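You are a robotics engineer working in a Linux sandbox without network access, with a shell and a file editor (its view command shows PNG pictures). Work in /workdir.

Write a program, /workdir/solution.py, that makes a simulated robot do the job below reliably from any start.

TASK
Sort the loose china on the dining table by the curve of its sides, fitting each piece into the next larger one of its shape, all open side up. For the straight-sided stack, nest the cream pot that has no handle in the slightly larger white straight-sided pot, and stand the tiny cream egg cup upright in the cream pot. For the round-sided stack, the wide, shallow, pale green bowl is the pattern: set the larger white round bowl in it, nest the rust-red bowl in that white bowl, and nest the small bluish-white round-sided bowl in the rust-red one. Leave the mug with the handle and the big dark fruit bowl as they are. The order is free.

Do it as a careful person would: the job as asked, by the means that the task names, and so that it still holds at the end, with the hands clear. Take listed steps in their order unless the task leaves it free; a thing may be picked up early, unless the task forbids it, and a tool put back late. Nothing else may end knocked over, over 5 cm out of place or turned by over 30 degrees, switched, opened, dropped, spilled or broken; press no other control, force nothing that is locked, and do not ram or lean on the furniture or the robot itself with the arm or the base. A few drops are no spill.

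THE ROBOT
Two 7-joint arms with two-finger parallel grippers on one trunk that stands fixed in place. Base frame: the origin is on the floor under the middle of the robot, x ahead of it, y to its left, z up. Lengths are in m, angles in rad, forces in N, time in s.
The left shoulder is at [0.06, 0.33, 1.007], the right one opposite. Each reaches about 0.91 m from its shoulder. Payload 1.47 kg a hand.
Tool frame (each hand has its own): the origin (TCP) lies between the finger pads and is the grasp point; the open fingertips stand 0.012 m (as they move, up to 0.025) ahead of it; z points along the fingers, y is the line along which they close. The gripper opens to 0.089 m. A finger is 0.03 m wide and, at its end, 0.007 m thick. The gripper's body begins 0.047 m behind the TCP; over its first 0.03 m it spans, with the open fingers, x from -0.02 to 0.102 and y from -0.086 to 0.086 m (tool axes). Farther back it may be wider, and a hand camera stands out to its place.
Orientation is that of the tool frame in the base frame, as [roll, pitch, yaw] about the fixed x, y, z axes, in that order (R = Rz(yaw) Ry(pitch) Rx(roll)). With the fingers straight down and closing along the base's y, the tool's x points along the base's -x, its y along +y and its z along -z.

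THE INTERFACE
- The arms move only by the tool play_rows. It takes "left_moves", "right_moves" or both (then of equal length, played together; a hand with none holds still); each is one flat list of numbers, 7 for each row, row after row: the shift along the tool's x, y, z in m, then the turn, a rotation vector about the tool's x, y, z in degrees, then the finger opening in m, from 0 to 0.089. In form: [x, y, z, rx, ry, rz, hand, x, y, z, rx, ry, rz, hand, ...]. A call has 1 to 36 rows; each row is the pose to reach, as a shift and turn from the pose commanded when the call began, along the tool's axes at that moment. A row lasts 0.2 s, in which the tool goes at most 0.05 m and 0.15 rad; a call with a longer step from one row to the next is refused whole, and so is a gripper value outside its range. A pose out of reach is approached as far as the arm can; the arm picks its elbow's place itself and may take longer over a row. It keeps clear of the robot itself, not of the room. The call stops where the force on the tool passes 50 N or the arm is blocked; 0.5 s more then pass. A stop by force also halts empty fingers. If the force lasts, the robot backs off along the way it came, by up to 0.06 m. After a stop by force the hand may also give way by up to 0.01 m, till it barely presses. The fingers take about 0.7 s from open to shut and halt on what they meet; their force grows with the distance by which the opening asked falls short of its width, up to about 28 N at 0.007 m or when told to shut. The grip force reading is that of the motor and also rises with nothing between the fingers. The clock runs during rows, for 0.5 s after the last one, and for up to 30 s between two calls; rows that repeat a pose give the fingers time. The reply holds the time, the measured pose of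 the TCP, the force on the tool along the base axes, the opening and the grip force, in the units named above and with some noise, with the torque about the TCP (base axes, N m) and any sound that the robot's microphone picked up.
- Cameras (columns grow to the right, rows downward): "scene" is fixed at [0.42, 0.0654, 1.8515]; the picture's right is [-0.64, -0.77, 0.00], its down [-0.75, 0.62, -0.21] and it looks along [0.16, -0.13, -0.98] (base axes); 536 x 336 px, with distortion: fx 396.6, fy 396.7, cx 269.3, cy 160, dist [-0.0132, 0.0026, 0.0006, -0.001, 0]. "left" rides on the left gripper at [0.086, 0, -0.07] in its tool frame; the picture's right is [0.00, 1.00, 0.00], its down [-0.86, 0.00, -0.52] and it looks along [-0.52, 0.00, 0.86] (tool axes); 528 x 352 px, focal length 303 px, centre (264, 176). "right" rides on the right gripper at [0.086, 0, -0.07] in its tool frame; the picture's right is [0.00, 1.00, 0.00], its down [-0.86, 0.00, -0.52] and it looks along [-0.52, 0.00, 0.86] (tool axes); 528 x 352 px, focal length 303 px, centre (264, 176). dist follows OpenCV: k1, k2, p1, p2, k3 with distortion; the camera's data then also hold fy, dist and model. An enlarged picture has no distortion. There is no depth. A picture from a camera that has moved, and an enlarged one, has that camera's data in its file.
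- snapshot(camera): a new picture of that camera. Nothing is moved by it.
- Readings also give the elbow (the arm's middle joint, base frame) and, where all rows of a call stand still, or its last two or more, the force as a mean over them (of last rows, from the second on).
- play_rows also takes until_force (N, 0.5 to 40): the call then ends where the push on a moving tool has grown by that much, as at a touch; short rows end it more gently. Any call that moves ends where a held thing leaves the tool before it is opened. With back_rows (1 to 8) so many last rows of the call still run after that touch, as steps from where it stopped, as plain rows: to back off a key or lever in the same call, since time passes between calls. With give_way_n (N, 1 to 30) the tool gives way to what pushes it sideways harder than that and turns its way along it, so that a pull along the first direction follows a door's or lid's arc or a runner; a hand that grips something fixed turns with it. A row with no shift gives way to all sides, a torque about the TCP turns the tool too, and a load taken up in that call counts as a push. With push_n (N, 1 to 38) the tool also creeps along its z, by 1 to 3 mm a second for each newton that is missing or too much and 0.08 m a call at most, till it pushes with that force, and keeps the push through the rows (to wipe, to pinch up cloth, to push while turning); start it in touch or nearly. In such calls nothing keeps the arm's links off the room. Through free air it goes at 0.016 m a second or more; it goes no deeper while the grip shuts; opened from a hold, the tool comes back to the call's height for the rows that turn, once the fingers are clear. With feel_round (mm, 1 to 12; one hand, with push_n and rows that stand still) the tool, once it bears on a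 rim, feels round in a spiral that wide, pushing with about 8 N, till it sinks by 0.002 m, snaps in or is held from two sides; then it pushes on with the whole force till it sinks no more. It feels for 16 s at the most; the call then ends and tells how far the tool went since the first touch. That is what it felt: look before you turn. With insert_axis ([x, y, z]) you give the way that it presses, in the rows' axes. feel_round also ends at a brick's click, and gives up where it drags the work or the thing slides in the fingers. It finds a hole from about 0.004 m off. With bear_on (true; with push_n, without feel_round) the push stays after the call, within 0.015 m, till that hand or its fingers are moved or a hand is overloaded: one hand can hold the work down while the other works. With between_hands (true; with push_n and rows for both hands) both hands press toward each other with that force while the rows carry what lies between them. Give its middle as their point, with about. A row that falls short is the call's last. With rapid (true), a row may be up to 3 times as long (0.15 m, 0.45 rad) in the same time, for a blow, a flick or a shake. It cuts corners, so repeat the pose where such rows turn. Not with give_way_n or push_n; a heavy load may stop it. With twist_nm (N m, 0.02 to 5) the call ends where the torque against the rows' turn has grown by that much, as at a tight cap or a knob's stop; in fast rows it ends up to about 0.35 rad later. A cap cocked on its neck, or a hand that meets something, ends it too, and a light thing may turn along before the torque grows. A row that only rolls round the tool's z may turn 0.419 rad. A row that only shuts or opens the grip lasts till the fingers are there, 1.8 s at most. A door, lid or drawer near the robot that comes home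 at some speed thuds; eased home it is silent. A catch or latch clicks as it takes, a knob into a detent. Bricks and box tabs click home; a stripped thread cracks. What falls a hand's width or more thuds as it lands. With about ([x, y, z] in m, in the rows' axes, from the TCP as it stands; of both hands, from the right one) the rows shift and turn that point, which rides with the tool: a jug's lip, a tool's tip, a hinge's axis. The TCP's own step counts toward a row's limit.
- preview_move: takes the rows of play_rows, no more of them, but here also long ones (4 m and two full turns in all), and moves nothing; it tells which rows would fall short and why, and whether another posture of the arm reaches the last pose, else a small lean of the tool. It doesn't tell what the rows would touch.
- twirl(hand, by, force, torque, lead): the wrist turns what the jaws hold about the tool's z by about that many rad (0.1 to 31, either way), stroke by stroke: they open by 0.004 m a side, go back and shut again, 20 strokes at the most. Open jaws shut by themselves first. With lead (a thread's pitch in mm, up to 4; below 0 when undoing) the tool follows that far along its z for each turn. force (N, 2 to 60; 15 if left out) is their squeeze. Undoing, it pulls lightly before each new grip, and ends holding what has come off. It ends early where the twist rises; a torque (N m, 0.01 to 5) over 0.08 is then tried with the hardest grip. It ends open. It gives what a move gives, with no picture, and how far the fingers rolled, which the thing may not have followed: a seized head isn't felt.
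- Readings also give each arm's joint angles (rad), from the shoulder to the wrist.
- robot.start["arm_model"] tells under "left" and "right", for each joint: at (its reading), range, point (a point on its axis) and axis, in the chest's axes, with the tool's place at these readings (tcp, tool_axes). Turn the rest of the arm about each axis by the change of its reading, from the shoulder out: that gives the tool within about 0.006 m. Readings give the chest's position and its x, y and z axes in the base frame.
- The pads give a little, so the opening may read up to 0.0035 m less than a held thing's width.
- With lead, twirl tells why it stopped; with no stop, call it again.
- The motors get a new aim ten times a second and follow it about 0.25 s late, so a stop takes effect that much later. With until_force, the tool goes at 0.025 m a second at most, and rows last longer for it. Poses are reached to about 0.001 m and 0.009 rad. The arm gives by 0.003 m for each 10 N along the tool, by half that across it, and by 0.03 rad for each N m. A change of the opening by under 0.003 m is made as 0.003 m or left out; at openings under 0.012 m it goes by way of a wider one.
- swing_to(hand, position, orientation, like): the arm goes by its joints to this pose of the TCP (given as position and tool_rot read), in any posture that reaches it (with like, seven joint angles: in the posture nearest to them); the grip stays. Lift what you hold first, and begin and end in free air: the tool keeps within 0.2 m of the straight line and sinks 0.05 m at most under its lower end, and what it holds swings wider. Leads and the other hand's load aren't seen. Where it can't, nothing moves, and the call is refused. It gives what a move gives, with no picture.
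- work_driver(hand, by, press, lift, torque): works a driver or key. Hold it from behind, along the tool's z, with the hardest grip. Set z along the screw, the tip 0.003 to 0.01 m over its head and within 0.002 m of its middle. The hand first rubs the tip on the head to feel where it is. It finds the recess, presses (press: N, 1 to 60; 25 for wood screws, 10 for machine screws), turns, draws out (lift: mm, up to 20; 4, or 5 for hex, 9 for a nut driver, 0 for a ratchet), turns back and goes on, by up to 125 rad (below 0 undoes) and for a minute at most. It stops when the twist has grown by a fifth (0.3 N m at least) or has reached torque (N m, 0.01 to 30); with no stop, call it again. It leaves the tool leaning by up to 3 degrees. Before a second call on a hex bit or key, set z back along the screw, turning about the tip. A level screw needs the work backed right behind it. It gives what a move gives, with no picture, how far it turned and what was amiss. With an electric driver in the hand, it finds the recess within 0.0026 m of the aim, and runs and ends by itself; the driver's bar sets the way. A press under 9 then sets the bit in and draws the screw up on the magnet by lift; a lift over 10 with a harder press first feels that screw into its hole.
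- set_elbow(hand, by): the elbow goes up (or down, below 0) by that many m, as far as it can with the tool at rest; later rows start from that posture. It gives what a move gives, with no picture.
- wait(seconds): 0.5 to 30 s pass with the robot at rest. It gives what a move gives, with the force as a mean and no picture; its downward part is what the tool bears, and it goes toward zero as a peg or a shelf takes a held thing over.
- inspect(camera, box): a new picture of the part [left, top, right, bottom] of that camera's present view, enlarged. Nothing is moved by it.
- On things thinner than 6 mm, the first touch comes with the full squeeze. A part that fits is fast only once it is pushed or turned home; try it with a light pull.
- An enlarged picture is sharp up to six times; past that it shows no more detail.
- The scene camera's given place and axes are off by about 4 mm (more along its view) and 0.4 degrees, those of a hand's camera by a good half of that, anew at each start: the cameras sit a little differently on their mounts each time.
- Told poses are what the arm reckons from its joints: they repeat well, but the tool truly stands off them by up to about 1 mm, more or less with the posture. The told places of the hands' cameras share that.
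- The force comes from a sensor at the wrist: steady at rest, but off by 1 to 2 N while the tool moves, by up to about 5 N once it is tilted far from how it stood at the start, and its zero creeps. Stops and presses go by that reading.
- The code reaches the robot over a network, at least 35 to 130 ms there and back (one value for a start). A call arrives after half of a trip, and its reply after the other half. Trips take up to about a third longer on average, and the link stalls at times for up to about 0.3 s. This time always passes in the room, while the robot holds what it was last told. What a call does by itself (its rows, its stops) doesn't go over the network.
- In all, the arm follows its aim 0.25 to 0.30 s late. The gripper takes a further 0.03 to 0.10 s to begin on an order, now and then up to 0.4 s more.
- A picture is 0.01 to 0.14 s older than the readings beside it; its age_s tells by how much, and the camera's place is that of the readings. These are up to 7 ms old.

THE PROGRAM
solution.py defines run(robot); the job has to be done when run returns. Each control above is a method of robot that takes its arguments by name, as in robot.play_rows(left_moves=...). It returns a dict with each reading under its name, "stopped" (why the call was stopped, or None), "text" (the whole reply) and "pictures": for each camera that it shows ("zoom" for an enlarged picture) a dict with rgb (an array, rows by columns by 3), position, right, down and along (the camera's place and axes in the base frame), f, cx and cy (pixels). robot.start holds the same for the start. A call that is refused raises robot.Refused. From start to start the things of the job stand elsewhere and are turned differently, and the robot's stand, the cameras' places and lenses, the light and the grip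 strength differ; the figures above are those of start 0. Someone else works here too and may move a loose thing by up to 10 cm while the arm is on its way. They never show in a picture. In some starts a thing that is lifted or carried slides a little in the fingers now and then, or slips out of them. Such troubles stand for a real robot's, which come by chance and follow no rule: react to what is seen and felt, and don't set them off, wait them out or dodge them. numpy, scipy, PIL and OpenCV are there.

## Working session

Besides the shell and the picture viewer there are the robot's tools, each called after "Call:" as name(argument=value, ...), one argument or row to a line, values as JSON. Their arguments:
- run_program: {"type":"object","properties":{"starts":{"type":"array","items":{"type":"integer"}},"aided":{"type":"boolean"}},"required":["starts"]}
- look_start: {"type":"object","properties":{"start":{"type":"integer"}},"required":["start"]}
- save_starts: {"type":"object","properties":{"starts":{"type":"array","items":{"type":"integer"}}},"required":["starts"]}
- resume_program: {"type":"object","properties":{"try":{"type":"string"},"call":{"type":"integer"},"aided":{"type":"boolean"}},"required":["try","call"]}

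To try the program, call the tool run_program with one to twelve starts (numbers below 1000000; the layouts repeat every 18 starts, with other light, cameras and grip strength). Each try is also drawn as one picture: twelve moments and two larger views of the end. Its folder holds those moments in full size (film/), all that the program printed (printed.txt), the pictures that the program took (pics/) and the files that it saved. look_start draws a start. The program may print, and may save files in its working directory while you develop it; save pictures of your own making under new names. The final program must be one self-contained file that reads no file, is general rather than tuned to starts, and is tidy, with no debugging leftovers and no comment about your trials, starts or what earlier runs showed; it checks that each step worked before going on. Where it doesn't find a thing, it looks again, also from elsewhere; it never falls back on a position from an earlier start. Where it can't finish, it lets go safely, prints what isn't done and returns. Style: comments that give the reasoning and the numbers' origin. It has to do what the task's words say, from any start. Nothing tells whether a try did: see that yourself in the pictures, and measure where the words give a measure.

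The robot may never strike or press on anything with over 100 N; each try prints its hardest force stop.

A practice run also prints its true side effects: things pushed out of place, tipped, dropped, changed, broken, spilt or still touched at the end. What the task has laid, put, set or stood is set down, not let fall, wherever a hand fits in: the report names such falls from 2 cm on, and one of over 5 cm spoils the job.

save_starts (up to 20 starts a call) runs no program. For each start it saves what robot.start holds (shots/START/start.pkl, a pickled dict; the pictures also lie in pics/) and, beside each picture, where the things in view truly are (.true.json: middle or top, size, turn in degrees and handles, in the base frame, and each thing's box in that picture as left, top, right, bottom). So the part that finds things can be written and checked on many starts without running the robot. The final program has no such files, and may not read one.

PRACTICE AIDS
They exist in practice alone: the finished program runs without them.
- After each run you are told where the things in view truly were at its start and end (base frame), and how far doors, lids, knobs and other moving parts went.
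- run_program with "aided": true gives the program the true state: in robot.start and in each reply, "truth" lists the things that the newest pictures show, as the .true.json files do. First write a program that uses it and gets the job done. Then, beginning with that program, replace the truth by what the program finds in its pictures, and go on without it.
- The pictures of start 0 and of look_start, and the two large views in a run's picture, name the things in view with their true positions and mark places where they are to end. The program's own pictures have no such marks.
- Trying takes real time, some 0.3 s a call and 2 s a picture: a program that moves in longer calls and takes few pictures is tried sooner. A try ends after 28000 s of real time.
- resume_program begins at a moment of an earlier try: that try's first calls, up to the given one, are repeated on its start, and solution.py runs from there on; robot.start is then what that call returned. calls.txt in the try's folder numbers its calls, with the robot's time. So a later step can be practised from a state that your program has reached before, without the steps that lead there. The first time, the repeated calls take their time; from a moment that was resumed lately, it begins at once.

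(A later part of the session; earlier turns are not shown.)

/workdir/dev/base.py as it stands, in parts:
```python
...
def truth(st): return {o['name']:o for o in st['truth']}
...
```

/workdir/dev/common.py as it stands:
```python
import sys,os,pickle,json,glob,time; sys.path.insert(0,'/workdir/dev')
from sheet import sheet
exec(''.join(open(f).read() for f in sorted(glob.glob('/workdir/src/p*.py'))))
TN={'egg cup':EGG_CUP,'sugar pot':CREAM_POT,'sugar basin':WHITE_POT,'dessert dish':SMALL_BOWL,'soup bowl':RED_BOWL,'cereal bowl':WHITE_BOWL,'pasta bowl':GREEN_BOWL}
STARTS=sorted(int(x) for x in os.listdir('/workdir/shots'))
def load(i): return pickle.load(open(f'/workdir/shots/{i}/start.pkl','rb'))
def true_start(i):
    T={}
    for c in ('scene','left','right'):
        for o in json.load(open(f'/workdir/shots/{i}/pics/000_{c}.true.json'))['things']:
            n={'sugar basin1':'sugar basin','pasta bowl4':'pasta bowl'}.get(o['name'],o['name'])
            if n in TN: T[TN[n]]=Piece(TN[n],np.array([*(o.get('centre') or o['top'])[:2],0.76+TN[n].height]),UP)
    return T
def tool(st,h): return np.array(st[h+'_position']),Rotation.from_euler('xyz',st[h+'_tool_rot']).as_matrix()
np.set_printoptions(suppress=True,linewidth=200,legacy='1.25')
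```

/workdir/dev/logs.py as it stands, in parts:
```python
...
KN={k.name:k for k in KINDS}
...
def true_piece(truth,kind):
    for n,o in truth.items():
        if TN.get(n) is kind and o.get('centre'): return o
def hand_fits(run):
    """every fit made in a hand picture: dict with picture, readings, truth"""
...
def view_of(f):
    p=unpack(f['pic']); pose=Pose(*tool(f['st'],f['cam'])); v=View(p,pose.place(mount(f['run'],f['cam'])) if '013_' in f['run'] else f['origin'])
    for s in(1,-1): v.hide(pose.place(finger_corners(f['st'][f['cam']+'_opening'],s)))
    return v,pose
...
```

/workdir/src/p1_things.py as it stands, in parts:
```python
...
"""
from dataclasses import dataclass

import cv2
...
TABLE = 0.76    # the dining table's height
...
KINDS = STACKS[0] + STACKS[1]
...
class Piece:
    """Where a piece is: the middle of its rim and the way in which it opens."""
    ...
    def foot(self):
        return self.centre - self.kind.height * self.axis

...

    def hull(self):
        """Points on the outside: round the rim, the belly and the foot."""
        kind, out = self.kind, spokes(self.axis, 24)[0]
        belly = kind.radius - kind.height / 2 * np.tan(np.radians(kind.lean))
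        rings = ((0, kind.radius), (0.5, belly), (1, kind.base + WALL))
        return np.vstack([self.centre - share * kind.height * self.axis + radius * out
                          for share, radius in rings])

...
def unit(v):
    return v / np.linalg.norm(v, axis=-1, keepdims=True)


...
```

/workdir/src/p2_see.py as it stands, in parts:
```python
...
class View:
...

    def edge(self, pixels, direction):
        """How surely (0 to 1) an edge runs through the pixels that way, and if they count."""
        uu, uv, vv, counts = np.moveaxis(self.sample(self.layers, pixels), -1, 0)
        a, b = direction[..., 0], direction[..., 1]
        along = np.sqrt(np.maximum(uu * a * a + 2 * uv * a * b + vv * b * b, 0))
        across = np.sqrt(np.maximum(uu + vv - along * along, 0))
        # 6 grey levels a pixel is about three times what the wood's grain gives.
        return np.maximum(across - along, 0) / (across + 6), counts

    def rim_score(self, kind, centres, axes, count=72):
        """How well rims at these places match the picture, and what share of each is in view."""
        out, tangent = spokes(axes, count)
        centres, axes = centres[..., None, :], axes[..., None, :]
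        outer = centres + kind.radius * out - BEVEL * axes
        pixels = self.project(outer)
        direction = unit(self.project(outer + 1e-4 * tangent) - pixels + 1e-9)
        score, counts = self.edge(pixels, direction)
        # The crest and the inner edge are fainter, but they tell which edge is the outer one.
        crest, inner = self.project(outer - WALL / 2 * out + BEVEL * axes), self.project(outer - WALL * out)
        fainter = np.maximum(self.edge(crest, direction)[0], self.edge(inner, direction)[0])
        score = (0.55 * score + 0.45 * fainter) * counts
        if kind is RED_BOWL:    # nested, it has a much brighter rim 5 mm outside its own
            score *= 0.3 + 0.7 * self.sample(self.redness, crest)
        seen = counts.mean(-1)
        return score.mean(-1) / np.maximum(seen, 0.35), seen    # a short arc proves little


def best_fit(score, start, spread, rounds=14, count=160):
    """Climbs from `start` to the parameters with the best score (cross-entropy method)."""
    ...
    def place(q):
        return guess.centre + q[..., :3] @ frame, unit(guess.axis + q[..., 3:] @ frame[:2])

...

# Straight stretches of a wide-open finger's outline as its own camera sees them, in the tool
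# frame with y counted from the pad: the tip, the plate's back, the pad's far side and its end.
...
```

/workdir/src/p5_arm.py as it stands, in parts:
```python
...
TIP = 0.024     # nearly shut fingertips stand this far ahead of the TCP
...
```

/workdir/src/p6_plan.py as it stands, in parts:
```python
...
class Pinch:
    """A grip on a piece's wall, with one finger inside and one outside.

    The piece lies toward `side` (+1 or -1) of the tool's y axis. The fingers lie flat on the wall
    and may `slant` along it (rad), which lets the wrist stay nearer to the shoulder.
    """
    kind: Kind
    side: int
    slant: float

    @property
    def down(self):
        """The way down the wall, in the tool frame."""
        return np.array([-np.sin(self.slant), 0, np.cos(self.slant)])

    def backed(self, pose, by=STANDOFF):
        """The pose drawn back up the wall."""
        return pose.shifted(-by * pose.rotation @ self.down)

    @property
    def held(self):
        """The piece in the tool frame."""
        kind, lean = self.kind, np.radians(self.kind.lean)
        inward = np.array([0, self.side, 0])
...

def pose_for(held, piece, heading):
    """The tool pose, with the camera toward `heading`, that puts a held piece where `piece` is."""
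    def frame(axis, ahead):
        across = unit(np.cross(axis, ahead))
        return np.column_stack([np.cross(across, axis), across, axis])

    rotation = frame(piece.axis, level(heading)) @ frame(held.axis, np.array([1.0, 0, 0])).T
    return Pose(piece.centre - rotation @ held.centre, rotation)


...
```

Call:
run_program(
  starts=[6,7,8,9,11,13],
  aided=true,
)

```text
start 6: the program ran to its end; ended at 408 s after 291 calls; force stops 0; side effects: none; picture: runs/015_start6/film.png
truly, at the start (base frame, m): sugar pot middle [0.575, -0.054, 0.788], turned 111.0 degrees; sugar basin1 top [0.748, -0.071, 0.765], turned -3.0 degrees; egg cup middle [0.54, 0.054, 0.784], turned 163.0 degrees; counter sugar top [0.575, -0.054, 0.765], turned 111.0 degrees; cereal bowl middle [0.569, -0.207, 0.788], turned -175.0 degrees; pasta bowl4 top [0.81, 0.11, 0.767], turned 90.0 degrees; soup bowl middle [0.596, 0.203, 0.791], turned 165.0 degrees; cereal bowl4 top [0.569, -0.207, 0.767], turned -175.0 degrees; dessert dish middle [0.827, -0.325, 0.784], turned -135.0 degrees; soup bowl3 top [0.596, 0.203, 0.767], turned 165.0 degrees
truly, at the end (base frame, m): sugar pot middle [0.744, -0.073, 0.793], turned -150.0 degrees; sugar basin1 top [0.748, -0.071, 0.765], turned -3.0 degrees; egg cup middle [0.749, -0.072, 0.794], turned 40.0 degrees; counter sugar top [0.744, -0.073, 0.77], turned -150.0 degrees; cereal bowl middle [0.8, 0.117, 0.795], turned 36.0 degrees; pasta bowl4 top [0.81, 0.11, 0.767], turned 90.0 degrees; soup bowl middle [0.797, 0.117, 0.805], turned 63.0 degrees; cereal bowl4 top [0.8, 0.117, 0.774], turned 36.0 degrees; dessert dish middle [0.803, 0.117, 0.804], turned 162.0 degrees; soup bowl3 top [0.797, 0.117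, 0.781], turned 63.0 degrees; napkin middle [0.679, -0.448, 0.761], its own corners [[0.818, -0.585, 0.761], [0.808, -0.31, 0.762], [0.541, -0.311, 0.766], [0.541, -0.589, 0.761]], 99% lying open; napkin middle [0.697, 0.453, 0.761], its own corners [[0.867, 0.32, 0.762], [0.833, 0.6, 0.764], [0.547, 0.575, 0.761], [0.58, 0.296, 0.761]], 100% lying open
truly, parts that move: right dining table drawer slides from 0 (shut) to 605 (open) mm: 0 at the start, 0 to 0 on the way, 0 at the end
.5 0.1 0.4] tilt 0.4 score 0.77 seen 1.00 err [ 0.6 -0.4  0.4] true tilt 0
   #289 t403.9 play_ r 22r p[0.7128, -0.0768, 0.9538] F[0.1, 0.4, 0.6] q[-0.3, 1.1, 1.4, 1.2, -1.2, 1.4, -1.1] op 0.0883 0.1 
     fit #290 egg cup at [ 0.75  -0.072  0.82 ] moved [ 0.2 -0.1  1.2] tilt 0.5 score 0.79 seen 1.00 err [ 0.9 -0.3  1.8] true tilt 0
     fit #290 white pot at [ 0.749 -0.071  0.819] moved [-1.1  0.9 -0.6] tilt 0.1 score 0.69 seen 1.00 err [ 0.5 -0.5 -0.6] true tilt 0
     fit #290 cream pot at [ 0.745 -0.073  0.822] moved [-3.8 -1.8  2.3] tilt 1.3 score 0.79 seen 1.00 err [ 1.3 -0.5  1.8] true tilt 0
     fit #290 egg cup at [ 0.749 -0.072  0.821] moved [4.2 1.6 3. ] tilt 0.9 score 0.80 seen 1.00 err [0.2 0.  3. ] true tilt 0
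   #291 t408.4 swing r 0r p[0.3799, -0.5801, 1.0306] F[0.1, 0.1, 0.4] q[-2.3, 0.9, 2.1, 2.1, -0.7, 1.6, 0.6] op 0.0883 0.0 
robot t 408.4 calls 291 cpu 47 real 845
================================================================================================================================================================================================================================================================================================================================================================================================================================================================================================================================================================================================================================================================================================================================================================================================================================================================================================================================================================================================================================================================================================================================================================================================================================================================================================================================================================================================================================================================================================================================================================================================================================================================

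start 7: the program ran to its end; ended at 285 s after 228 calls; force stops 0; side effects: none; picture: runs/015_start7/film.png
truly, at the start (base frame, m): sugar pot middle [0.536, -0.048, 0.788], turned 92.0 degrees; sugar basin1 top [0.806, -0.127, 0.765], turned 26.0 degrees; egg cup middle [0.674, -0.084, 0.784], turned -73.0 degrees; counter sugar top [0.536, -0.048, 0.765], turned 92.0 degrees; cereal bowl middle [0.63, -0.23, 0.788], turned 90.0 degrees; pasta bowl4 top [0.81, 0.11, 0.767], turned 90.0 degrees; soup bowl middle [0.61, 0.21, 0.791], turned 90.0 degrees; cereal bowl4 top [0.63, -0.23, 0.767], turned 90.0 degrees; dessert dish middle [0.793, -0.297, 0.784], turned -80.0 degrees; soup bowl3 top [0.61, 0.21, 0.767], turned 90.0 degrees
truly, at the end (base frame, m): sugar pot middle [0.804, -0.132, 0.793], turned 30.0 degrees; sugar basin1 top [0.802, -0.132, 0.765], turned 27.0 degrees; egg cup middle [0.806, -0.128, 0.794], turned -124.0 degrees; counter sugar top [0.804, -0.132, 0.77], turned 30.0 degrees; cereal bowl middle [0.794, 0.123, 0.795], turned 95.0 degrees; pasta bowl4 top [0.809, 0.111, 0.767], turned 90.0 degrees; soup bowl middle [0.792, 0.123, 0.805], turned 16.0 degrees; cereal bowl4 top [0.794, 0.123, 0.774], turned 95.0 degrees; dessert dish middle [0.795, 0.118, 0.804], turned 61.0 degrees; soup bowl3 top [0.792, 0.123, 0.781], turned 16.0 degrees; napkin middle [0.679, -0.448, 0.761], its own corners [[0.818, -0.585, 0.761], [0.808, -0.31, 0.762], [0.541, -0.311, 0.766], [0.541, -0.589, 0.761]], 99% lying open; napkin middle [0.697, 0.453, 0.761], its own corners [[0.867, 0.32, 0.762], [0.833, 0.6, 0.764], [0.547, 0.575, 0.761], [0.58, 0.296, 0.761]], 100% lying open
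truly, parts that move: right dining table drawer slides from 0 (shut) to 605 (open) mm: 0 at the start, 0 to 0 on the way, 0 at the end; left dining table drawer slides from 0 (shut) to 605 (open) mm: 0 at the start, 0 to 0 on the way, 0 at the end
0.2 -0.   1. ] tilt 1.0 score 0.79 seen 1.00 err [-0.7 -0.3  1. ] true tilt 0
   #226 t280.6 play_ r 17r p[0.743, -0.154, 0.9425] F[0.6, -0.8, 0.3] q[-0.5, 0.8, 1.1, 1.6, -1.0, 0.8, 1.4] op 0.0887 0.1 
     fit #227 egg cup at [ 0.806 -0.13   0.82 ] moved [1.  0.6 1. ] tilt 0.5 score 0.80 seen 1.00 err [ 0.6 -1.7  1.6] true tilt 0
     fit #227 white pot at [ 0.803 -0.133  0.821] moved [-3.7 -3.3  0.5] tilt 0.5 score 0.74 seen 1.00 err [ 0.7 -0.9  0.5] true tilt 0
     fit #227 cream pot at [ 0.805 -0.134  0.823] moved [ 1.9 -1.   2.5] tilt 0.4 score 0.80 seen 1.00 err [ 0.8 -2.3  2. ] true tilt 0
     fit #227 egg cup at [ 0.806 -0.13   0.821] moved [1.7 3.9 2.8] tilt 0.9 score 0.80 seen 1.00 err [ 0.6 -2.1  2.8] true tilt 0
   #228 t284.7 swing r 0r p[0.3805, -0.5801, 1.03] F[0.6, -0.3, 0.4] q[-2.3, 0.9, 2.1, 2.1, -0.7, 1.6, 0.6] op 0.0887 0.1 
robot t 284.7 calls 228 cpu 37 real 531
===================================================================================================================================================================================================================================================================================================================================================================================================================================================================================================================================================================================================================================================================================================================================================================================================================================================================================================================================================================================================================================================================================================================================================================================================================================================================================================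=============================================================================================================================================================================================================================================================================================================================================================

start 8: the program ran to its end; ended at 231 s after 180 calls; force stops 0; side effects: none; picture: runs/015_start8/film.png
truly, at the start (base frame, m): sugar pot middle [0.645, -0.161, 0.788], turned -2.0 degrees; sugar basin1 top [0.825, -0.181, 0.765], turned -108.0 degrees; egg cup middle [0.596, -0.081, 0.784], turned 0.0 degrees; counter sugar top [0.645, -0.161, 0.765], turned -2.0 degrees; cereal bowl middle [0.63, -0.33, 0.788], turned 90.0 degrees; pasta bowl4 top [0.81, 0.01, 0.767], turned 90.0 degrees; soup bowl middle [0.573, 0.069, 0.791], turned -124.0 degrees; cereal bowl4 top [0.63, -0.33, 0.767], turned 90.0 degrees; dessert dish middle [0.801, -0.379, 0.783], turned 180.0 degrees; soup bowl3 top [0.573, 0.069, 0.767], turned -124.0 degrees
truly, at the end (base frame, m): sugar pot middle [0.82, -0.178, 0.793], turned -46.0 degrees; sugar basin1 top [0.822, -0.182, 0.765], turned -107.0 degrees; egg cup middle [0.823, -0.18, 0.794], turned 40.0 degrees; counter sugar top [0.82, -0.178, 0.77], turned -46.0 degrees; cereal bowl middle [0.801, 0.011, 0.795], turned -157.0 degrees; pasta bowl4 top [0.81, 0.01, 0.767], turned 90.0 degrees; soup bowl middle [0.8, 0.012, 0.805], turned -10.0 degrees; cereal bowl4 top [0.801, 0.011, 0.774], turned -157.0 degrees; dessert dish middle [0.799, 0.011, 0.804], turned -123.0 degrees; soup bowl3 top [0.8, 0.012, 0.781], turned -10.0 degrees; napkin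 middle [0.679, -0.548, 0.761], its own corners [[0.818, -0.685, 0.761], [0.808, -0.41, 0.762], [0.541, -0.411, 0.766], [0.541, -0.689, 0.761]], 99% lying open
truly, parts that move: right dining table drawer slides from 0 (shut) to 605 (open) mm: 0 at the start, 0 to 0 on the way, 0 at the end; left dining table drawer slides from 0 (shut) to 605 (open) mm: 0 at the start, 0 to 0 on the way, 0 at the end
 1.3] tilt 0.3 score 0.74 seen 1.00 err [ 0.  -1.6  1.3] true tilt 0
   #178 t227.7 play_ r 16r p[0.758, -0.1896, 0.9424] F[-0.2, -0.9, 0.4] q[-0.7, 1.0, 1.3, 1.5, -1.3, 0.9, -0.1] op 0.0886 0.0 
     fit #179 egg cup at [ 0.822 -0.179  0.821] moved [-0.3  3.5  1.5] tilt 0.3 score 0.78 seen 1.00 err [-0.5  0.8  2.8] true tilt 0
     fit #179 white pot at [ 0.822 -0.182  0.819] moved [-0.7 -2.3 -1.2] tilt 0.4 score 0.70 seen 1.00 err [-0.5  0.6 -1.2] true tilt 0
     fit #179 cream pot at [ 0.82  -0.178  0.822] moved [-2.   3.8  2.1] tilt 0.8 score 0.78 seen 1.00 err [-0.  -0.   1.6] true tilt 0
     fit #179 egg cup at [ 0.822 -0.179  0.821] moved [ 2.7 -1.4  2.7] tilt 1.1 score 0.79 seen 1.00 err [-0.4  0.6  2.7] true tilt 0
   #180 t230.8 swing r 0r p[0.38, -0.5799, 1.0304] F[0.3, 0.0, -0.3] q[-2.3, 0.9, 2.1, 2.1, -0.7, 1.6, 0.7] op 0.0886 0.0 
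robot t 230.8 calls 180 cpu 30 real 419
================================================================================================================================================================================================================================================================================================================================================================================================================================================================================================================================================================================================================================================================================================================================================================================================================================================================================================================================================================================================================================================================================================================================================================================================================================================================================================================================================================================================================================================================================================================================================================================================================================================================

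start 9: the program ran to its end; ended at 348 s after 253 calls; force stops 0; side effects: none; picture: runs/015_start9/film.png
truly, at the start (base frame, m): sugar pot middle [0.592, -0.082, 0.788], turned -116.0 degrees; sugar basin1 top [0.744, -0.079, 0.765], turned -92.0 degrees; egg cup middle [0.525, 0.019, 0.784], turned 10.0 degrees; counter sugar top [0.592, -0.082, 0.765], turned -116.0 degrees; cereal bowl middle [0.63, -0.23, 0.788], turned 90.0 degrees; pasta bowl4 top [0.81, 0.11, 0.767], turned 90.0 degrees; soup bowl middle [0.566, 0.189, 0.791], turned 2.0 degrees; cereal bowl4 top [0.63, -0.23, 0.767], turned 90.0 degrees; dessert dish middle [0.817, -0.255, 0.783], turned -37.0 degrees; soup bowl3 top [0.566, 0.189, 0.767], turned 2.0 degrees
truly, at the end (base frame, m): sugar pot middle [0.738, -0.083, 0.793], turned 156.0 degrees; sugar basin1 top [0.74, -0.081, 0.765], turned -93.0 degrees; egg cup middle [0.741, -0.082, 0.794], turned -90.0 degrees; counter sugar top [0.738, -0.083, 0.77], turned 156.0 degrees; cereal bowl middle [0.801, 0.11, 0.795], turned 137.0 degrees; pasta bowl4 top [0.81, 0.11, 0.767], turned 90.0 degrees; soup bowl middle [0.8, 0.11, 0.805], turned 98.0 degrees; cereal bowl4 top [0.801, 0.11, 0.774], turned 137.0 degrees; dessert dish middle [0.801, 0.111, 0.804], turned 179.0 degrees; soup bowl3 top [0.8, 0.11, 0.781], turned 98.0 degrees; napkin middle [0.679, -0.448, 0.761], its own corners [[0.818, -0.585, 0.761], [0.808, -0.31, 0.762], [0.541, -0.311, 0.766], [0.541, -0.589, 0.761]], 99% lying open; napkin middle [0.697, 0.453, 0.761], its own corners [[0.867, 0.32, 0.762], [0.833, 0.6, 0.764], [0.547, 0.575, 0.761], [0.58, 0.296, 0.761]], 100% lying open
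truly, parts that move: right dining table drawer slides from 0 (shut) to 605 (open) mm: 0 at the start, 0 to 0 on the way, 0 at the end
 -0.1] tilt 0.1 score 0.74 seen 1.00 err [ 1.8  0.7 -0.1] true tilt 0
   #251 t344.8 play_ r 22r p[0.7073, -0.0876, 0.9536] F[1.0, -0.6, -0.6] q[-0.4, 1.0, 1.3, 1.3, -1.1, 1.3, -1.1] op 0.0884 0.0 
     fit #252 egg cup at [ 0.74  -0.081  0.82 ] moved [-3.1  0.2  1.2] tilt 0.6 score 0.80 seen 1.00 err [-0.6  0.8  2.1] true tilt 0
     fit #252 white pot at [ 0.74  -0.081  0.819] moved [-0.6  0.1 -0.8] tilt 0.2 score 0.71 seen 1.00 err [-0.4  0.1 -0.8] true tilt 0
     fit #252 cream pot at [ 0.737 -0.083  0.822] moved [-2.2 -1.7  1.6] tilt 1.2 score 0.80 seen 1.00 err [0.  0.2 1.1] true tilt 0
     fit #252 egg cup at [ 0.74  -0.081  0.82 ] moved [2.7 1.6 1.9] tilt 1.6 score 0.81 seen 1.00 err [-0.2  0.6  1.9] true tilt 0
   #253 t348.4 swing r 0r p[0.3797, -0.5806, 1.0299] F[-0.3, -0.1, -0.8] q[-2.3, 0.9, 2.1, 2.1, -0.8, 1.6, 0.7] op 0.0884 0.0 
robot t 348.4 calls 253 cpu 43 real 641
====================================================================================================================================================================================================================================================================================================================================================================================================================================================================================================================================================================================================================================================================================================================================================================================================================================================================================================================================================================================================================================================================================================================================================================================================================================================================================================================================================================================================================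============================================================================================================================================================================================================================================

start 11: the program ran to its end; ended at 296 s after 216 calls; force stops 0; side effects: none; picture: runs/015_start11/film.png
truly, at the start (base frame, m): sugar pot middle [0.647, 0.037, 0.788], turned -173.0 degrees; sugar basin1 top [0.781, -0.007, 0.765], turned -155.0 degrees; egg cup middle [0.542, 0.145, 0.784], turned 148.0 degrees; counter sugar top [0.647, 0.037, 0.765], turned -173.0 degrees; cereal bowl middle [0.63, -0.13, 0.788], turned 90.0 degrees; pasta bowl4 top [0.81, 0.21, 0.767], turned 90.0 degrees; soup bowl middle [0.61, 0.31, 0.791], turned 90.0 degrees; cereal bowl4 top [0.63, -0.13, 0.767], turned 90.0 degrees; dessert dish middle [0.79, -0.14, 0.783], turned 88.0 degrees; soup bowl3 top [0.61, 0.31, 0.767], turned 90.0 degrees
truly, at the end (base frame, m): sugar pot middle [0.778, -0.011, 0.793], turned 160.0 degrees; sugar basin1 top [0.778, -0.01, 0.765], turned -154.0 degrees; egg cup middle [0.779, -0.007, 0.794], turned 103.0 degrees; counter sugar top [0.778, -0.011, 0.77], turned 160.0 degrees; cereal bowl middle [0.802, 0.209, 0.795], turned 140.0 degrees; pasta bowl4 top [0.81, 0.21, 0.767], turned 90.0 degrees; soup bowl middle [0.8, 0.208, 0.805], turned 5.0 degrees; cereal bowl4 top [0.802, 0.209, 0.774], turned 140.0 degrees; dessert dish middle [0.806, 0.211, 0.804], turned 56.0 degrees; soup bowl3 top [0.8, 0.208, 0.781], turned 5.0 degrees; napkin middle [0.697, 0.553, 0.761], its own corners [[0.867, 0.42, 0.762], [0.833, 0.7, 0.764], [0.547, 0.675, 0.761], [0.58, 0.396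, 0.761]], 100% lying open
truly, parts that move: right dining table drawer slides from 0 (shut) to 605 (open) mm: 0 at the start, 0 to 0 on the way, 0 at the end
2  0.7] tilt 0.5 score 0.78 seen 1.00 err [0.4 0.7 0.7] true tilt 0
   #214 t292.1 play_ r 19r p[0.7201, -0.0372, 0.943] F[-0.3, 0.3, 0.0] q[-0.3, 0.8, 1.0, 1.5, -1.0, 0.7, 1.3] op 0.0888 0.1 
     fit #215 egg cup at [ 0.779 -0.008  0.82 ] moved [ 0.6 -1.3  1. ] tilt 0.4 score 0.79 seen 1.00 err [ 0.1 -1.1  2.3] true tilt 0
     fit #215 white pot at [ 0.779 -0.011  0.82 ] moved [-0.  -3.1  0.4] tilt 0.4 score 0.71 seen 1.00 err [ 1.1 -1.2  0.4] true tilt 0
     fit #215 cream pot at [ 0.779 -0.013  0.822] moved [ 0.1 -1.7  2.5] tilt 0.7 score 0.79 seen 1.00 err [ 1.2 -1.6  2. ] true tilt 0
     fit #215 egg cup at [ 0.779 -0.008  0.821] moved [-0.2  4.7  2.7] tilt 1.3 score 0.79 seen 1.00 err [-0.1 -0.7  2.7] true tilt 0
   #216 t295.8 swing r 0r p[0.3799, -0.5799, 1.0302] F[-0.4, 0.0, -0.3] q[-2.3, 0.9, 2.1, 2.1, -0.7, 1.6, 0.6] op 0.0888 0.1 
robot t 295.8 calls 216 cpu 37 real 552
=========================================================================================================================================================================================================================================================================================================================================================================================================================================================================================================================================================================================================================================================================================================================================================================================================================================================================================================================================================================================================================================================================================================================================================================================================================================================================================================================================================================================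=======================================================================================================================================================================================================================================================================

start 13: the program ran to its end; ended at 293 s after 217 calls; force stops 0; side effects: none; picture: runs/015_start13/film.png
truly, at the start (base frame, m): sugar pot middle [0.55, -0.083, 0.788], turned 53.0 degrees; sugar basin1 top [0.775, -0.169, 0.765], turned 179.0 degrees; egg cup middle [0.554, 0.044, 0.784], turned -6.0 degrees; counter sugar top [0.55, -0.083, 0.765], turned 53.0 degrees; cereal bowl middle [0.63, -0.23, 0.788], turned 90.0 degrees; pasta bowl4 top [0.81, 0.11, 0.767], turned 90.0 degrees; soup bowl middle [0.581, 0.207, 0.791], turned -173.0 degrees; cereal bowl4 top [0.63, -0.23, 0.767], turned 90.0 degrees; dessert dish middle [0.837, -0.315, 0.783], turned -50.0 degrees; soup bowl3 top [0.581, 0.207, 0.767], turned -173.0 degrees; napkin middle [0.679, -0.448, 0.761], its own corners [[0.818, -0.585, 0.761], [0.808, -0.31, 0.762], [0.541, -0.311, 0.766], [0.541, -0.589, 0.761]], 99% lying open; sugar basin middle [0.775, -0.169, 0.79], turned 179.0 degrees
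truly, at the end (base frame, m): sugar pot middle [0.773, -0.17, 0.793], turned 112.0 degrees; sugar basin1 top [0.773, -0.168, 0.765], turned 179.0 degrees; egg cup middle [0.777, -0.172, 0.794], turned 19.0 degrees; counter sugar top [0.773, -0.17, 0.77], turned 112.0 degrees; cereal bowl middle [0.803, 0.11, 0.795], turned 130.0 degrees; pasta bowl4 top [0.81, 0.11, 0.767], turned 90.0 degrees; soup bowl middle [0.802, 0.111, 0.805], turned 74.0 degrees; cereal bowl4 top [0.803, 0.11, 0.774], turned 130.0 degrees; dessert dish middle [0.803, 0.111, 0.804], turned -152.0 degrees; soup bowl3 top [0.802, 0.111, 0.781], turned 74.0 degrees; napkin middle [0.679, -0.448, 0.761], its own corners [[0.818, -0.585, 0.761], [0.808, -0.31, 0.762], [0.541, -0.311, 0.766], [0.541, -0.589, 0.761]], 99% lying open; napkin middle [0.697, 0.453, 0.761], its own corners [[0.867, 0.32, 0.762], [0.833, 0.6, 0.764], [0.547, 0.575, 0.761], [0.58, 0.296, 0.761]], 100% lying open
truly, parts that move: right dining table drawer slides from 0 (shut) to 605 (open) mm: 0 at the start, 0 to 0 on the way, 0 at the end
ed [0.4 1.  3.1] tilt 1.0 score 0.70 seen 1.00 err [1.  1.6 3.1] true tilt 0
   #215 t289.1 play_ r 21r p[0.7411, -0.1755, 0.9535] F[0.2, -0.7, -0.5] q[-0.5, 1.1, 1.4, 1.2, -1.2, 1.4, -1.1] op 0.0888 0.1 
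     fit #216 egg cup at [ 0.778 -0.172  0.82 ] moved [0.7 1.6 0.8] tilt 0.7 score 0.80 seen 1.00 err [1.2 0.3 1.9] true tilt 0
     fit #216 white pot at [ 0.774 -0.168  0.819] moved [-4.1  3.2 -1. ] tilt 0.5 score 0.71 seen 1.00 err [ 0.6 -0.3 -1. ] true tilt 0
     fit #216 cream pot at [ 0.774 -0.17   0.821] moved [-0.1 -1.5  1.2] tilt 2.0 score 0.79 seen 1.00 err [ 1.6 -0.2  0.7] true tilt 0
     fit #216 egg cup at [ 0.778 -0.171  0.821] moved [ 3.9 -1.4  2.6] tilt 0.9 score 0.80 seen 1.00 err [1.  0.6 2.6] true tilt 0
   #217 t292.6 swing r 0r p[0.3799, -0.58, 1.0305] F[0.0, 0.0, -0.8] q[-2.3, 0.9, 2.1, 2.1, -0.7, 1.6, 0.6] op 0.0888 0.0 
robot t 292.6 calls 217 cpu 34 real 553
================================================================================================================================================================================================================================================================================================================================================================================================================================================================================================================================================================================================================================================================================================================================================================================================================================================================================================================================================================================================================================================================================================================================================================================================================================================================================================================================================================================================================================================================================================================================================================================================================================================================
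```

```bash
cd /workdir/dev && cat > summ.py <<'E'
from logs import *
import re
for run in sorted(glob.glob('/workdir/runs/'+sys.argv[1]+'*')):
    if not os.path.exists(run+'/log.pkl'): continue
    L=pickle.load(open(run+'/log.pkl','rb')); truth={}; kind=None; out=[]; tg=0; held=False; mins=[]
    for l in L:
        if l['call']=='fit':
            if l['origin'][2]<1.5:
                if not held: kind=KN[l['kind']]
                if l['score']<0.47: mins.append(f"#{l['n']}{l['kind'][:3]}{l['score']:.2f}")
            continue
        before=dict(truth); r=l['rep']
        for o in r.get('truth') or []: truth[o['name']]=o
        if l['call']!='play_rows': continue
        h='left' if 'left_moves' in l['args'] else 'right'; m=l['args'][h+'_moves']
        a,b=true_piece(before,kind) if kind else None,true_piece(truth,kind) if kind else None
        if m==[0]*7: held=True; tg=r['t']; out.append(f"| {kind.name[:3]} {h[0]}"); continue
        if held and m[-1]>0:
            held=False
            if a and b: out.append(f"fall{(a['foot_top_z'][0]-b['foot_top_z'][0])*1e3:.0f}"+(f" tilt{a['tilt']}>{b['tilt']}" if max(a['tilt'],b['tilt'])>3 else ''))
        elif held and r[h+'_opening']<0.002:
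            held=False; out.append(f"SLIP#{l['n']} +{r['t']-tg:.1f}s tcpz {r[h+'_position'][2]:.3f} -> tilt {b and b['tilt']} {b and b['foot_top_z']}")
        elif held and b and b['tilt']>6: out.append(f"slid#{l['n']}+{r['t']-tg:.1f}s:{b['tilt']}")
    print(run.split('/')[-1],' '.join(out))
    print('    end tilts',[true_piece(truth,k)['tilt'] for k in KINDS if true_piece(truth,k)],'low',' '.join(mins))
    for s in open(run+'/printed.txt'):
        if re.match(r'Setback|Looking|Not done|Traceback|   preview',s): print('    ',s.strip()[:170])
E
python3 summ.py 015
```

```text
015_start11 | cre r fall2 | egg r fall0 | whi l fall0 | rus l fall6 | sma r fall0 | sma l fall6
    end tilts [0, 0, 0, 0, 0, 0, 0] low #106pal0.40 #106pal0.40
015_start13 | cre r fall12 | egg r fall0 | whi l fall0 | rus l fall1 | sma r fall-1 | sma l fall0
    end tilts [0, 0, 0, 0, 0, 0, 0] low 
015_start6 | cre r SLIP#28 +3.3s tcpz 0.909 -> tilt 0 [0.76, 0.815] | cre r fall12 | egg r fall0 | whi l slid#153+1.0s:7 SLIP#155 +5.0s tcpz 0.915 -> tilt 8 [0.75, 0.835] | whi l fall0 | rus l fall2 | sma r fall-1 | sma l fall1
    end tilts [0, 0, 0, 0, 0, 0, 0] low #127whi0.09 #127whi0.09 #154whi0.38 #154whi0.41 #184pal0.42 #184pal0.43 #213rus0.46 #213rus0.45
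     Setback: the right arm was stopped in row 8 (right hand): the held thing left the tool; the commanded pose is now the measured one.
     Setback: the white bowl is not where it was.
     Setback: the left arm was stopped in row 15 (left hand): the held thing left the tool; the commanded pose is now the measured one.
015_start7 | cre r fall3 | egg r fall0 | whi l fall0 | rus l fall5 | sma r fall-1 | sma l fall0
    end tilts [0, 0, 0, 0, 0, 0, 0] low #105pal0.40 #105pal0.41 #135rus0.46 #135rus0.46 #140rus0.17 #152rus0.46
015_start8 | cre r fall3 | egg r fall0 | whi r fall0 | rus l fall6 | sma r fall2
    end tilts [0, 0, 0, 0, 0, 0, 0] low #101pal0.44 #101pal0.45 #130rus0.42 #130rus0.42
015_start9 | cre r fall2 | egg r fall0 | whi l fall0 | rus l fall6 | sma r fall0 | sma l fall0
    end tilts [0, 0, 0, 0, 0, 0, 0] low #22cre0.09 #22cre0.10 #129pal0.44 #129pal0.44 #158rus0.46 #158rus0.46
     Setback: the cream pot is not where it was.
     Setback: the right arm falls short of its aim.
```

```bash
cd /workdir && L(){ grep -v SURVEY runs/$1/printed.txt | awk -v a=$2 -v b=$3 '{ if (match($0,/#[0-9]+/)) n=substr($0,RSTART+1,RLENGTH-1)+0; if(n>=a&&n<=b) print}' | sed 's/q\[[^]]*\]//' | cut -c1-200; }; L 015_start6 24 30; echo; L 015_start6 150 186; echo; grep -B3 -A3 "falls short" runs/015_start9/printed.txt | cut -c1-200; grep -A1 "#140" runs/015_start7/printed.txt
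```

```text
   #24 t29.5 play_ r 6r p[0.5871, -0.089, 0.828] F[0.5, 0.0, 0.2]  op 0.024 0.1 | [0.575, -0.054, 0.788] tilt 0 z [0.76, 0.815] 
   #25 t30.5 play_ r 1r p[0.5871, -0.0892, 0.8278] F[0.2, 0.3, 0.2]  op 0.0076 23.8 | [0.576, -0.054, 0.788] tilt 0 z [0.76, 0.816] 
   #26 t31.5 play_ r 2r p[0.5876, -0.0891, 0.8457] F[0.7, 0.0, -1.3]  op 0.0076 24.0 | [0.576, -0.054, 0.806] tilt 0 z [0.778, 0.834] 
     fit #27 cream pot at [ 0.576 -0.054  0.834] moved [ 0.4  0.1 -0. ] tilt 0.8 score 0.57 seen 0.69 err [-0.1  0.5  0.6] true tilt 0
   #28 t33.8 play_ r 14r p[0.6304, -0.0962, 0.9094] F[0.4, 0.0, -0.1]  op 0.0 19.6 | [0.608, -0.098, 0.788] tilt 0 z [0.76, 0.815] stopped in row 8 (right hand): the held thing left
Setback: the right arm was stopped in row 8 (right hand): the held thing left the tool; the commanded pose is now the measured one.
   #29 t35.0 play_ r 1r p[0.6304, -0.0964, 0.9096] F[0.3, 0.2, 0.1]  op 0.024 0.0 | [0.608, -0.098, 0.788] tilt 0 z [0.76, 0.815] 
   #30 t35.9 play_ r 1r p[0.6304, -0.0965, 0.9201] F[0.8, 0.0, 0.3]  op 0.024 0.0 | [0.608, -0.098, 0.788] tilt 0 z [0.76, 0.815] 

   #150 t192.6 play_ l 1r p[0.5487, -0.1659, 0.8476] F[0.0, 0.1, 0.3]  op 0.0235 0.1 | [0.631, -0.168, 0.788] tilt 0 z [0.76, 0.816] 
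   #151 t194.8 play_ l 8r p[0.5584, -0.1662, 0.8206] F[0.1, -0.1, 0.4]  op 0.0235 0.1 | [0.631, -0.168, 0.788] tilt 0 z [0.76, 0.816] 
   #152 t196.1 play_ l 1r p[0.5586, -0.166, 0.821] F[0.1, -0.1, 0.7]  op 0.0065 23.9 | [0.631, -0.168, 0.788] tilt 0 z [0.76, 0.817] 
   #153 t197.1 play_ l 2r p[0.5586, -0.1665, 0.8383] F[-0.1, 0.1, 0.4]  op 0.0073 19.7 | [0.63, -0.167, 0.792] tilt 7 z [0.754, 0.83] 
     fit #154 white bowl at [ 0.633 -0.171  0.833] moved [ 1.9 -3.  -0.7] tilt 2.3 score 0.38 seen 0.54 err [ 2.5 -3.5 12.6] true tilt 6
     fit #154 white bowl at [ 0.637 -0.173  0.831] moved [ 6.1 -4.7 -2.2] tilt 6.6 score 0.41 seen 0.53 err [ 9.3 -7.1 11.3] true tilt 6
   #155 t201.1 play_ l 24r p[0.5625, 0.0409, 0.9151] F[0.3, -0.1, -0.2]  op 0.0 19.4 | [0.554, -0.006, 0.793] tilt 8 z [0.75, 0.835] stopped in row 15 (left hand): the held thing left
Setback: the left arm was stopped in row 15 (left hand): the held thing left the tool; the commanded pose is now the measured one.
   #156 t202.3 play_ l 1r p[0.5629, 0.0408, 0.9155] F[-0.2, -0.2, 0.1]  op 0.024 0.0 | [0.557, -0.007, 0.788] tilt 0 z [0.76, 0.816] 
   #157 t203.1 play_ l 1r p[0.5631, 0.0412, 0.9193] F[0.0, 0.1, 0.1]  op 0.024 0.1 | [0.557, -0.007, 0.788] tilt 0 z [0.76, 0.816] 
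   #158 t205.9 swing l 0r p[0.3801, 0.5801, 1.0303] F[0.2, 0.0, 0.0]  op 0.024 0.0 | [0.557, -0.007, 0.788] tilt 0 z [0.76, 0.816] 
   #166 t211.9 play_ l 17r p[0.7468, 0.1233, 0.9322] F[-0.2, 0.4, 0.7]  op 0.0888 0.1 
     fit #167 pale green bowl at [0.81  0.11  0.806] moved [-0.2  0.7 -0.9] tilt 0.4 score 0.63 seen 0.86 err [-0.1  0.  -0.3] true tilt 0
     fit #167 pale green bowl at [0.81  0.11  0.806] moved [ 0.  -0.1 -0.9] tilt 0.4 score 0.63 seen 0.86 err [-0.1 -0.  -0.4] true tilt 0
   #168 t215.1 swing l 0r p[0.38, 0.5804, 1.0302] F[0.2, 0.3, 0.1]  op 0.0888 0.2 
   #170 t220.1 play_ r 18r p[0.5618, -0.0051, 0.9558] F[-0.1, 0.5, -0.2]  op 0.0888 0.1 
     fit #171 white bowl at [ 0.557 -0.008  0.816] moved [0.2 0.  0.1] tilt 0.7 score 0.71 seen 1.00 err [-0.3 -0.3  0.3] true tilt 0
   #172 t224.8 swing r 0r p[0.3806, -0.5797, 1.0299] F[0.2, 0.2, 0.1]  op 0.0888 0.1 
The left arm sets the white bowl in the pale green bowl.
  PLAN left side -1 slant 0 pick -34 put -126 cost 0.6
   #174 t229.7 play_ l 20r p[0.5015, -0.0912, 0.9003] F[-0.4, 0.2, 0.1]  op 0.0235 0.0 | [0.557, -0.007, 0.788] tilt 0 z [0.76, 0.816] 
     fit #175 white bowl at [ 0.558 -0.007  0.816] moved [ 1.   0.3 -0.6] tilt 0.3 score 0.72 seen 0.90 err [ 0.8 -0.1 -0.3] true tilt 0
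   #176 t231.1 play_ l 2r p[0.5106, -0.0762, 0.8557] F[0.2, -0.3, 0.4]  op 0.0235 0.0 | [0.557, -0.007, 0.788] tilt 0 z [0.76, 0.816] 
     fit #177 white bowl at [ 0.558 -0.007  0.816] moved [ 0.  -0.1  0.5] tilt 0.2 score 0.68 seen 0.86 err [ 0.8 -0.3  0.2] true tilt 0
   #178 t232.3 play_ l 1r p[0.5112, -0.0752, 0.849] F[0.4, 0.0, 0.5]  op 0.0235 0.1 | [0.557, -0.007, 0.788] tilt 0 z [0.76, 0.816] 
   #179 t234.7 play_ l 8r p[0.517, -0.0677, 0.8192] F[-0.1, 0.1, 0.3]  op 0.0235 0.1 | [0.557, -0.007, 0.788] tilt 0 z [0.76, 0.816] 
   #180 t235.9 play_ l 1r p[0.5169, -0.0676, 0.8195] F[-0.6, 0.9, 1.3]  op 0.0065 23.8 | [0.557, -0.008, 0.788] tilt 0 z [0.76, 0.816] 
   #181 t236.9 play_ l 2r p[0.5173, -0.068, 0.8373] F[-0.1, -0.3, -2.1]  op 0.0065 24.6 | [0.557, -0.009, 0.803] tilt 2 z [0.772, 0.835] 
     fit #182 white bowl at [ 0.559 -0.008  0.831] moved [ 0.6  0.2 -2. ] tilt 2.3 score 0.67 seen 0.56 err [1.1 0.5 0.3] true tilt 2
   #183 t242.1 play_ l 21r p[0.7496, 0.1539, 0.8903] F[-0.1, -0.8, -2.5]  op 0.0065 24.0 | [0.808, 0.111, 0.859] tilt 0 z [0.83, 0.888] 
     fit #184 white bowl at [0.808 0.111 0.887] moved [-0.1  0.4  0. ] tilt 0.7 score 0.63 seen 0.55 err [ 0.7 -0.1  1.2] true tilt 0
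     fit #184 pale green bowl at [0.81  0.111 0.807] moved [ 0.3  1.1 -0.2] tilt 0.1 score 0.42 seen 0.26 err [0.  1.1 0.3] true tilt 0
     fit #184 pale green bowl at [0.81  0.111 0.806] moved [ 0.3  1.1 -0.8] tilt 0.5 score 0.43 seen 0.26 err [-0.1  1.  -0.3] true tilt 0
   #185 t243.5 play_ l 1r p[0.7517, 0.1547, 0.8905] F[0.1, -0.2, -2.2]  op 0.0065 24.4 | [0.81, 0.111, 0.859] tilt 1 z [0.829, 0.888] 
   #186 t247.7 play_ l 18r p[0.7513, 0.1554, 0.8263] F[0.0, 0.3, -1.4]  op 0.0065 23.8 | [0.81, 0.112, 0.795] tilt 0 z [0.767, 0.824] stopped in row 18 (left hand): the force on the to

The right arm sets the small bluish-white bowl down for the other arm.
  PLAN right side 1 slant 0 pick 66 put 19 cost 0.3
   #177 t229.2 play_ r 23r p[0.7638, -0.2486, 0.9216] F[0.0, -0.2, -0.1] q[-0.0, 1.2, 1.1, 0.3, -1.0, 1.7, 0.5] op 0.0236 0.1 | [0.817, -0.255, 0.783] tilt 0 z [0.76, 0.806] 
Setback: the right arm falls short of its aim.
   #178 t230.1 play_ r 1r p[0.7638, -0.2482, 0.9215] F[0.1, -0.4, -0.2] q[-0.0, 1.2, 1.1, 0.3, -1.0, 1.7, 0.5] op 0.0236 0.0 | [0.817, -0.255, 0.783] tilt 0 z [0.76, 0.806] 
   #179 t231.1 play_ r 1r p[0.7638, -0.2483, 0.9215] F[0.3, -0.3, -0.1] q[-0.0, 1.2, 1.1, 0.3, -1.0, 1.7, 0.5] op 0.0236 0.0 | [0.817, -0.255, 0.783] tilt 0 z [0.76, 0.806] 
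   #180 t235.1 swing r 0r p[0.3801, -0.5804, 1.0303] F[0.0, -0.2, -0.2] q[-2.3, 0.9, 2.1, 2.1, -0.7, 1.6, 0.6] op 0.0236 0.1 | [0.817, -0.255, 0.783] tilt 0 z [0.76, 0.806] 
     fit #140 rust-red bowl at [0.807 0.108 0.835] moved [-1.3 -2.1  0. ] tilt 0.8 score 0.17 seen 0.92 err [ 17.4 -11.9  -0.5] true tilt 0
     fit #140 rust-red bowl at [0.79  0.119 0.835] moved [-17.9   8.5  -0.2] tilt 0.5 score 0.54 seen 0.90 err [ 0.2 -1.1 -0.7] true tilt 0
   #141 t174.6 swing l 0r p[0.3801, 0.5793, 1.03] F[0.2, -0.1, 0.1] q[-2.3, 0.9, 2.1, 2.1, -0.7, 1.6, 0.6] op 0.016 0.1 | [0.79, 0.12, 0.805] tilt 0 z [0.774, 0.835] 
```

```bash
cd /workdir && python3 - <<'E'
s=open('src/p1_things.py').read()
s=s.replace('from dataclasses import dataclass\n','from copy import copy\nfrom dataclasses import dataclass\n')
s=s.replace('''    def hull(self):''','''    @property
    def stands(self):
        """Whether it stands on the table, or on a napkin there."""
        return self.tilt < 9 and self.foot[2] < TABLE + 0.006

    def hull(self):''')
open('src/p1_things.py','w').write(s)

s=open('src/p2_see.py').read()
s=s.replace("score *= 0.3 + 0.7 * self.sample","score *= 0.35 + 0.8 * self.sample").replace("np.maximum(seen, 0.35)","np.maximum(seen, 0.25)")
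s=s.replace('''    def edge(self, pixels, direction):''','''    def blurred(self, sigma):
        """The view with its edges spread out, so that a rough guess already scores."""
        view = copy(self)
        view.layers = cv2.GaussianBlur(self.layers, (0, 0), sigma)
        return view

    def edge(self, pixels, direction):''')
s=s.replace('''# Straight stretches of a wide-open''','''def search_rim(views, kind, centres, axes):
    """The piece that fits all the views best, sought from many rough guesses, and its score."""
    def score(views, q, count=48):
        return np.mean([view.rim_score(kind, q[:, :3], unit(q[:, 3:]), count)[0] for view in views], 0)

    def climb(views, start, reach):
        return best_fit(lambda q: score(views, q), start, [reach] * 3 + [reach / kind.radius] * 3, 10)

    coarse = [view.blurred(3) for view in views]
    guesses = np.hstack([centres, axes])
    scores = np.hstack([score(coarse, guesses[first:first + 5000], 20)
                        for first in range(0, len(guesses), 5000)])
    rough = []
    for _ in range(12):
        seed = guesses[np.argmax(scores)]
        rough.append(climb(coarse, seed, 0.004))
        scores[np.linalg.norm((guesses - seed) * np.repeat([1, kind.radius], 3), axis=1) < 0.01] = -1
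    rough.sort(key=lambda fit: -fit[0])
    value, q = max((climb(views, q, 0.0015) for _, q in rough[:6]), key=lambda fit: fit[0])
    return Piece(kind, q[:3], unit(q[3:])), value


# Straight stretches of a wide-open''')
open('src/p2_see.py','w').write(s)

s=open('src/p6_plan.py').read()
s=s.replace('''

def pose_for(''','''
    def slid(self, pose):
        """Rim middles and axes that the piece can take by sliding, drooping and swinging."""
        held, pivot = self.held, np.array([0, 0, TIP]) - self.kind.depth * self.down
        slide, droop, swing = np.random.default_rng(0).uniform(-1, 1, (3, 3000, 1))
        along_wall = np.cross([0, 1, 0], self.down)
        turns = Rotation.from_rotvec(0.35 * droop * along_wall + 0.25 * swing * [0, 1, 0])
        centres = pivot + self.kind.depth * abs(slide) * self.down + turns.apply(held.centre - pivot)
        return pose.place(centres), turns.apply(held.axis) @ pose.rotation.T


def pose_for(''',1)
open('src/p6_plan.py','w').write(s)
E
cd dev && cat > t_held.py <<'E'
from logs import *
import re
for run in sorted(glob.glob('/workdir/runs/'+sys.argv[1]+'*')):
    plans_=[]; n=0
    for s in open(run+'/printed.txt'):
        m=re.search(r'#(\d+)',s)
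        if m: n=int(m[1])
        m=re.search(r'PLAN \w+ side (\S+) slant (\S+)',s)
        if m: plans_.append((n,int(m[1]),np.radians(float(m[2]))))
    row=[]
    for f in hand_fits(run):
        k=KN[f['kind']]; o=true_piece(f['truth'],k)
        if f['second'] or tuple(f['spread'])!=(0.003,0.004,4): continue
        v,pose=view_of(f); _,side,slant=[p for p in plans_ if p[0]<f['n']][-1]; t0=time.time()
        p,s=search_rim([v],k,*Pinch(k,side,slant).slid(pose))
        e=lambda c,a:np.linalg.norm(c-a*k.height/2-o['centre'])*1e3
        row.append(f"{k.name[:3]} {e(p.centre,p.axis):.1f}/{e(*f['fit']):.1f} t{p.tilt:.0f}/{o['tilt']} s{s:.2f}")
    print(run[-8:],' | '.join(row),round(time.time()-t0,1))
E
python3 t_held.py 015; python3 t_held.py 013_start10
```

```text
_start11 cre 1.6/1.5 t0/0 s0.60 | cre 2.1/2.0 t0/0 s0.68 | egg 2.1/2.2 t4/1 s0.65 | egg 3.5/3.1 t8/1 s0.60 | whi 7.6/1.0 t3/1 s0.62 | whi 19.5/2.2 t17/1 s0.54 | rus 1.8/2.0 t3/3 s0.60 | rus 1.3/1.3 t0/1 s0.53 | sma 6.6/0.5 t3/2 s0.58 | sma 7.8/0.6 t2/0 s0.57 | sma 0.8/1.2 t3/3 s0.62 | sma 2.4/2.2 t0/1 s0.63 0.4
_start13 cre 1.2/1.4 t1/1 s0.69 | cre 13.3/1.8 t4/0 s0.59 | egg 1.9/2.2 t1/0 s0.66 | egg 1.7/2.6 t1/1 s0.66 | whi 1.7/1.7 t2/2 s0.66 | whi 1.4/1.1 t1/0 s0.60 | rus 6.8/1.2 t5/4 s0.52 | rus 2.9/2.3 t6/6 s0.61 | sma 8.0/1.3 t3/2 s0.62 | sma 1.0/1.3 t0/0 s0.63 | sma 1.1/1.1 t2/3 s0.62 | sma 1.4/1.3 t1/1 s0.68 0.4
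5_start6 cre 0.8/0.8 t1/0 s0.58 | cre 1.1/1.3 t1/1 s0.54 | cre 12.4/2.0 t5/0 s0.60 | egg 2.0/1.8 t1/0 s0.61 | egg 40.1/2.5 t14/1 s0.71 | whi 0.9/13.3 t6/6 s0.58 | whi 1.3/1.2 t2/2 s0.67 | whi 8.2/1.4 t3/0 s0.56 | rus 1.2/1.4 t4/4 s0.60 | rus 1.4/1.6 t1/1 s0.52 | sma 5.1/0.3 t5/3 s0.61 | sma 0.3/0.3 t0/1 s0.60 | sma 0.9/1.0 t3/3 s0.66 | sma 1.4/1.6 t2/2 s0.65 0.5
5_start7 cre 3.0/1.0 t1/0 s0.60 | cre 1.2/1.2 t2/3 s0.69 | egg 4.1/1.4 t5/1 s0.58 | egg 4.7/2.0 t6/0 s0.61 | whi 1.2/1.1 t2/2 s0.56 | whi 19.2/1.5 t15/1 s0.52 | rus 7.4/1.0 t3/3 s0.53 | rus 18.2/1.0 t20/1 s0.50 | sma 10.4/1.6 t4/2 s0.64 | sma 1.5/1.5 t3/3 s0.59 | sma 0.7/0.8 t3/3 s0.65 | sma 0.9/1.0 t0/1 s0.61 0.5
5_start8 cre 1.4/1.4 t2/1 s0.65 | cre 1.9/1.5 t1/1 s0.64 | egg 2.3/1.8 t6/2 s0.56 | egg 1.3/2.2 t1/1 s0.62 | whi 9.2/0.8 t3/1 s0.64 | whi 1.0/1.1 t1/0 s0.59 | rus 6.4/1.3 t4/4 s0.58 | rus 1.0/1.0 t1/1 s0.49 | sma 1.4/1.3 t2/2 s0.70 | sma 3.0/0.7 t1/0 s0.68 0.5
5_start9 cre 1.2/1.4 t0/0 s0.65 | cre 1.8/1.6 t1/1 s0.65 | egg 37.4/1.8 t13/0 s0.66 | egg 0.9/0.4 t2/1 s0.66 | whi 0.6/1.0 t1/2 s0.67 | whi 5.9/1.1 t2/1 s0.54 | rus 5.5/1.3 t3/3 s0.62 | rus 1.7/1.2 t2/2 s0.52 | sma 0.8/0.7 t3/3 s0.63 | sma 8.2/0.5 t2/1 s0.61 | sma 7.8/0.7 t4/3 s0.62 | sma 4.8/2.5 t2/0 s0.58 0.5
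_start10 cre 1.2/3.7 t1/0 s0.61 | cre 1.6/2.8 t1/2 s0.69 | egg 17.3/4.0 t50/0 s0.61 | egg 3.9/3.5 t8/2 s0.66 | whi 2.0/3.7 t3/3 s0.65 | whi 5.7/3.8 t2/1 s0.53 | rus 37.5/3.5 t37/2 s0.51 | rus 32.6/3.4 t27/2 s0.57 | sma 6.9/1.8 t4/3 s0.60 | sma 8.7/2.8 t3/1 s0.57 | sma 1.9/5.8 t5/5 s0.66 | sma 1.4/4.1 t4/5 s0.67 | sma 2.0/4.5 t4/4 s0.66 | sma 3.2/2.7 t0/0 s0.66 | sma 1.9/4.1 t5/5 s0.65 | sma 1.5/3.2 t2/2 s0.69 | sma 1.7/4.3 t4/4 s0.67 | sma 0.9/3.5 t0/0 s0.67 | sma 1.6/4.4 t4/4 s0.67 | sma 1.0/4.0 t1/1 s0.69 0.4
```

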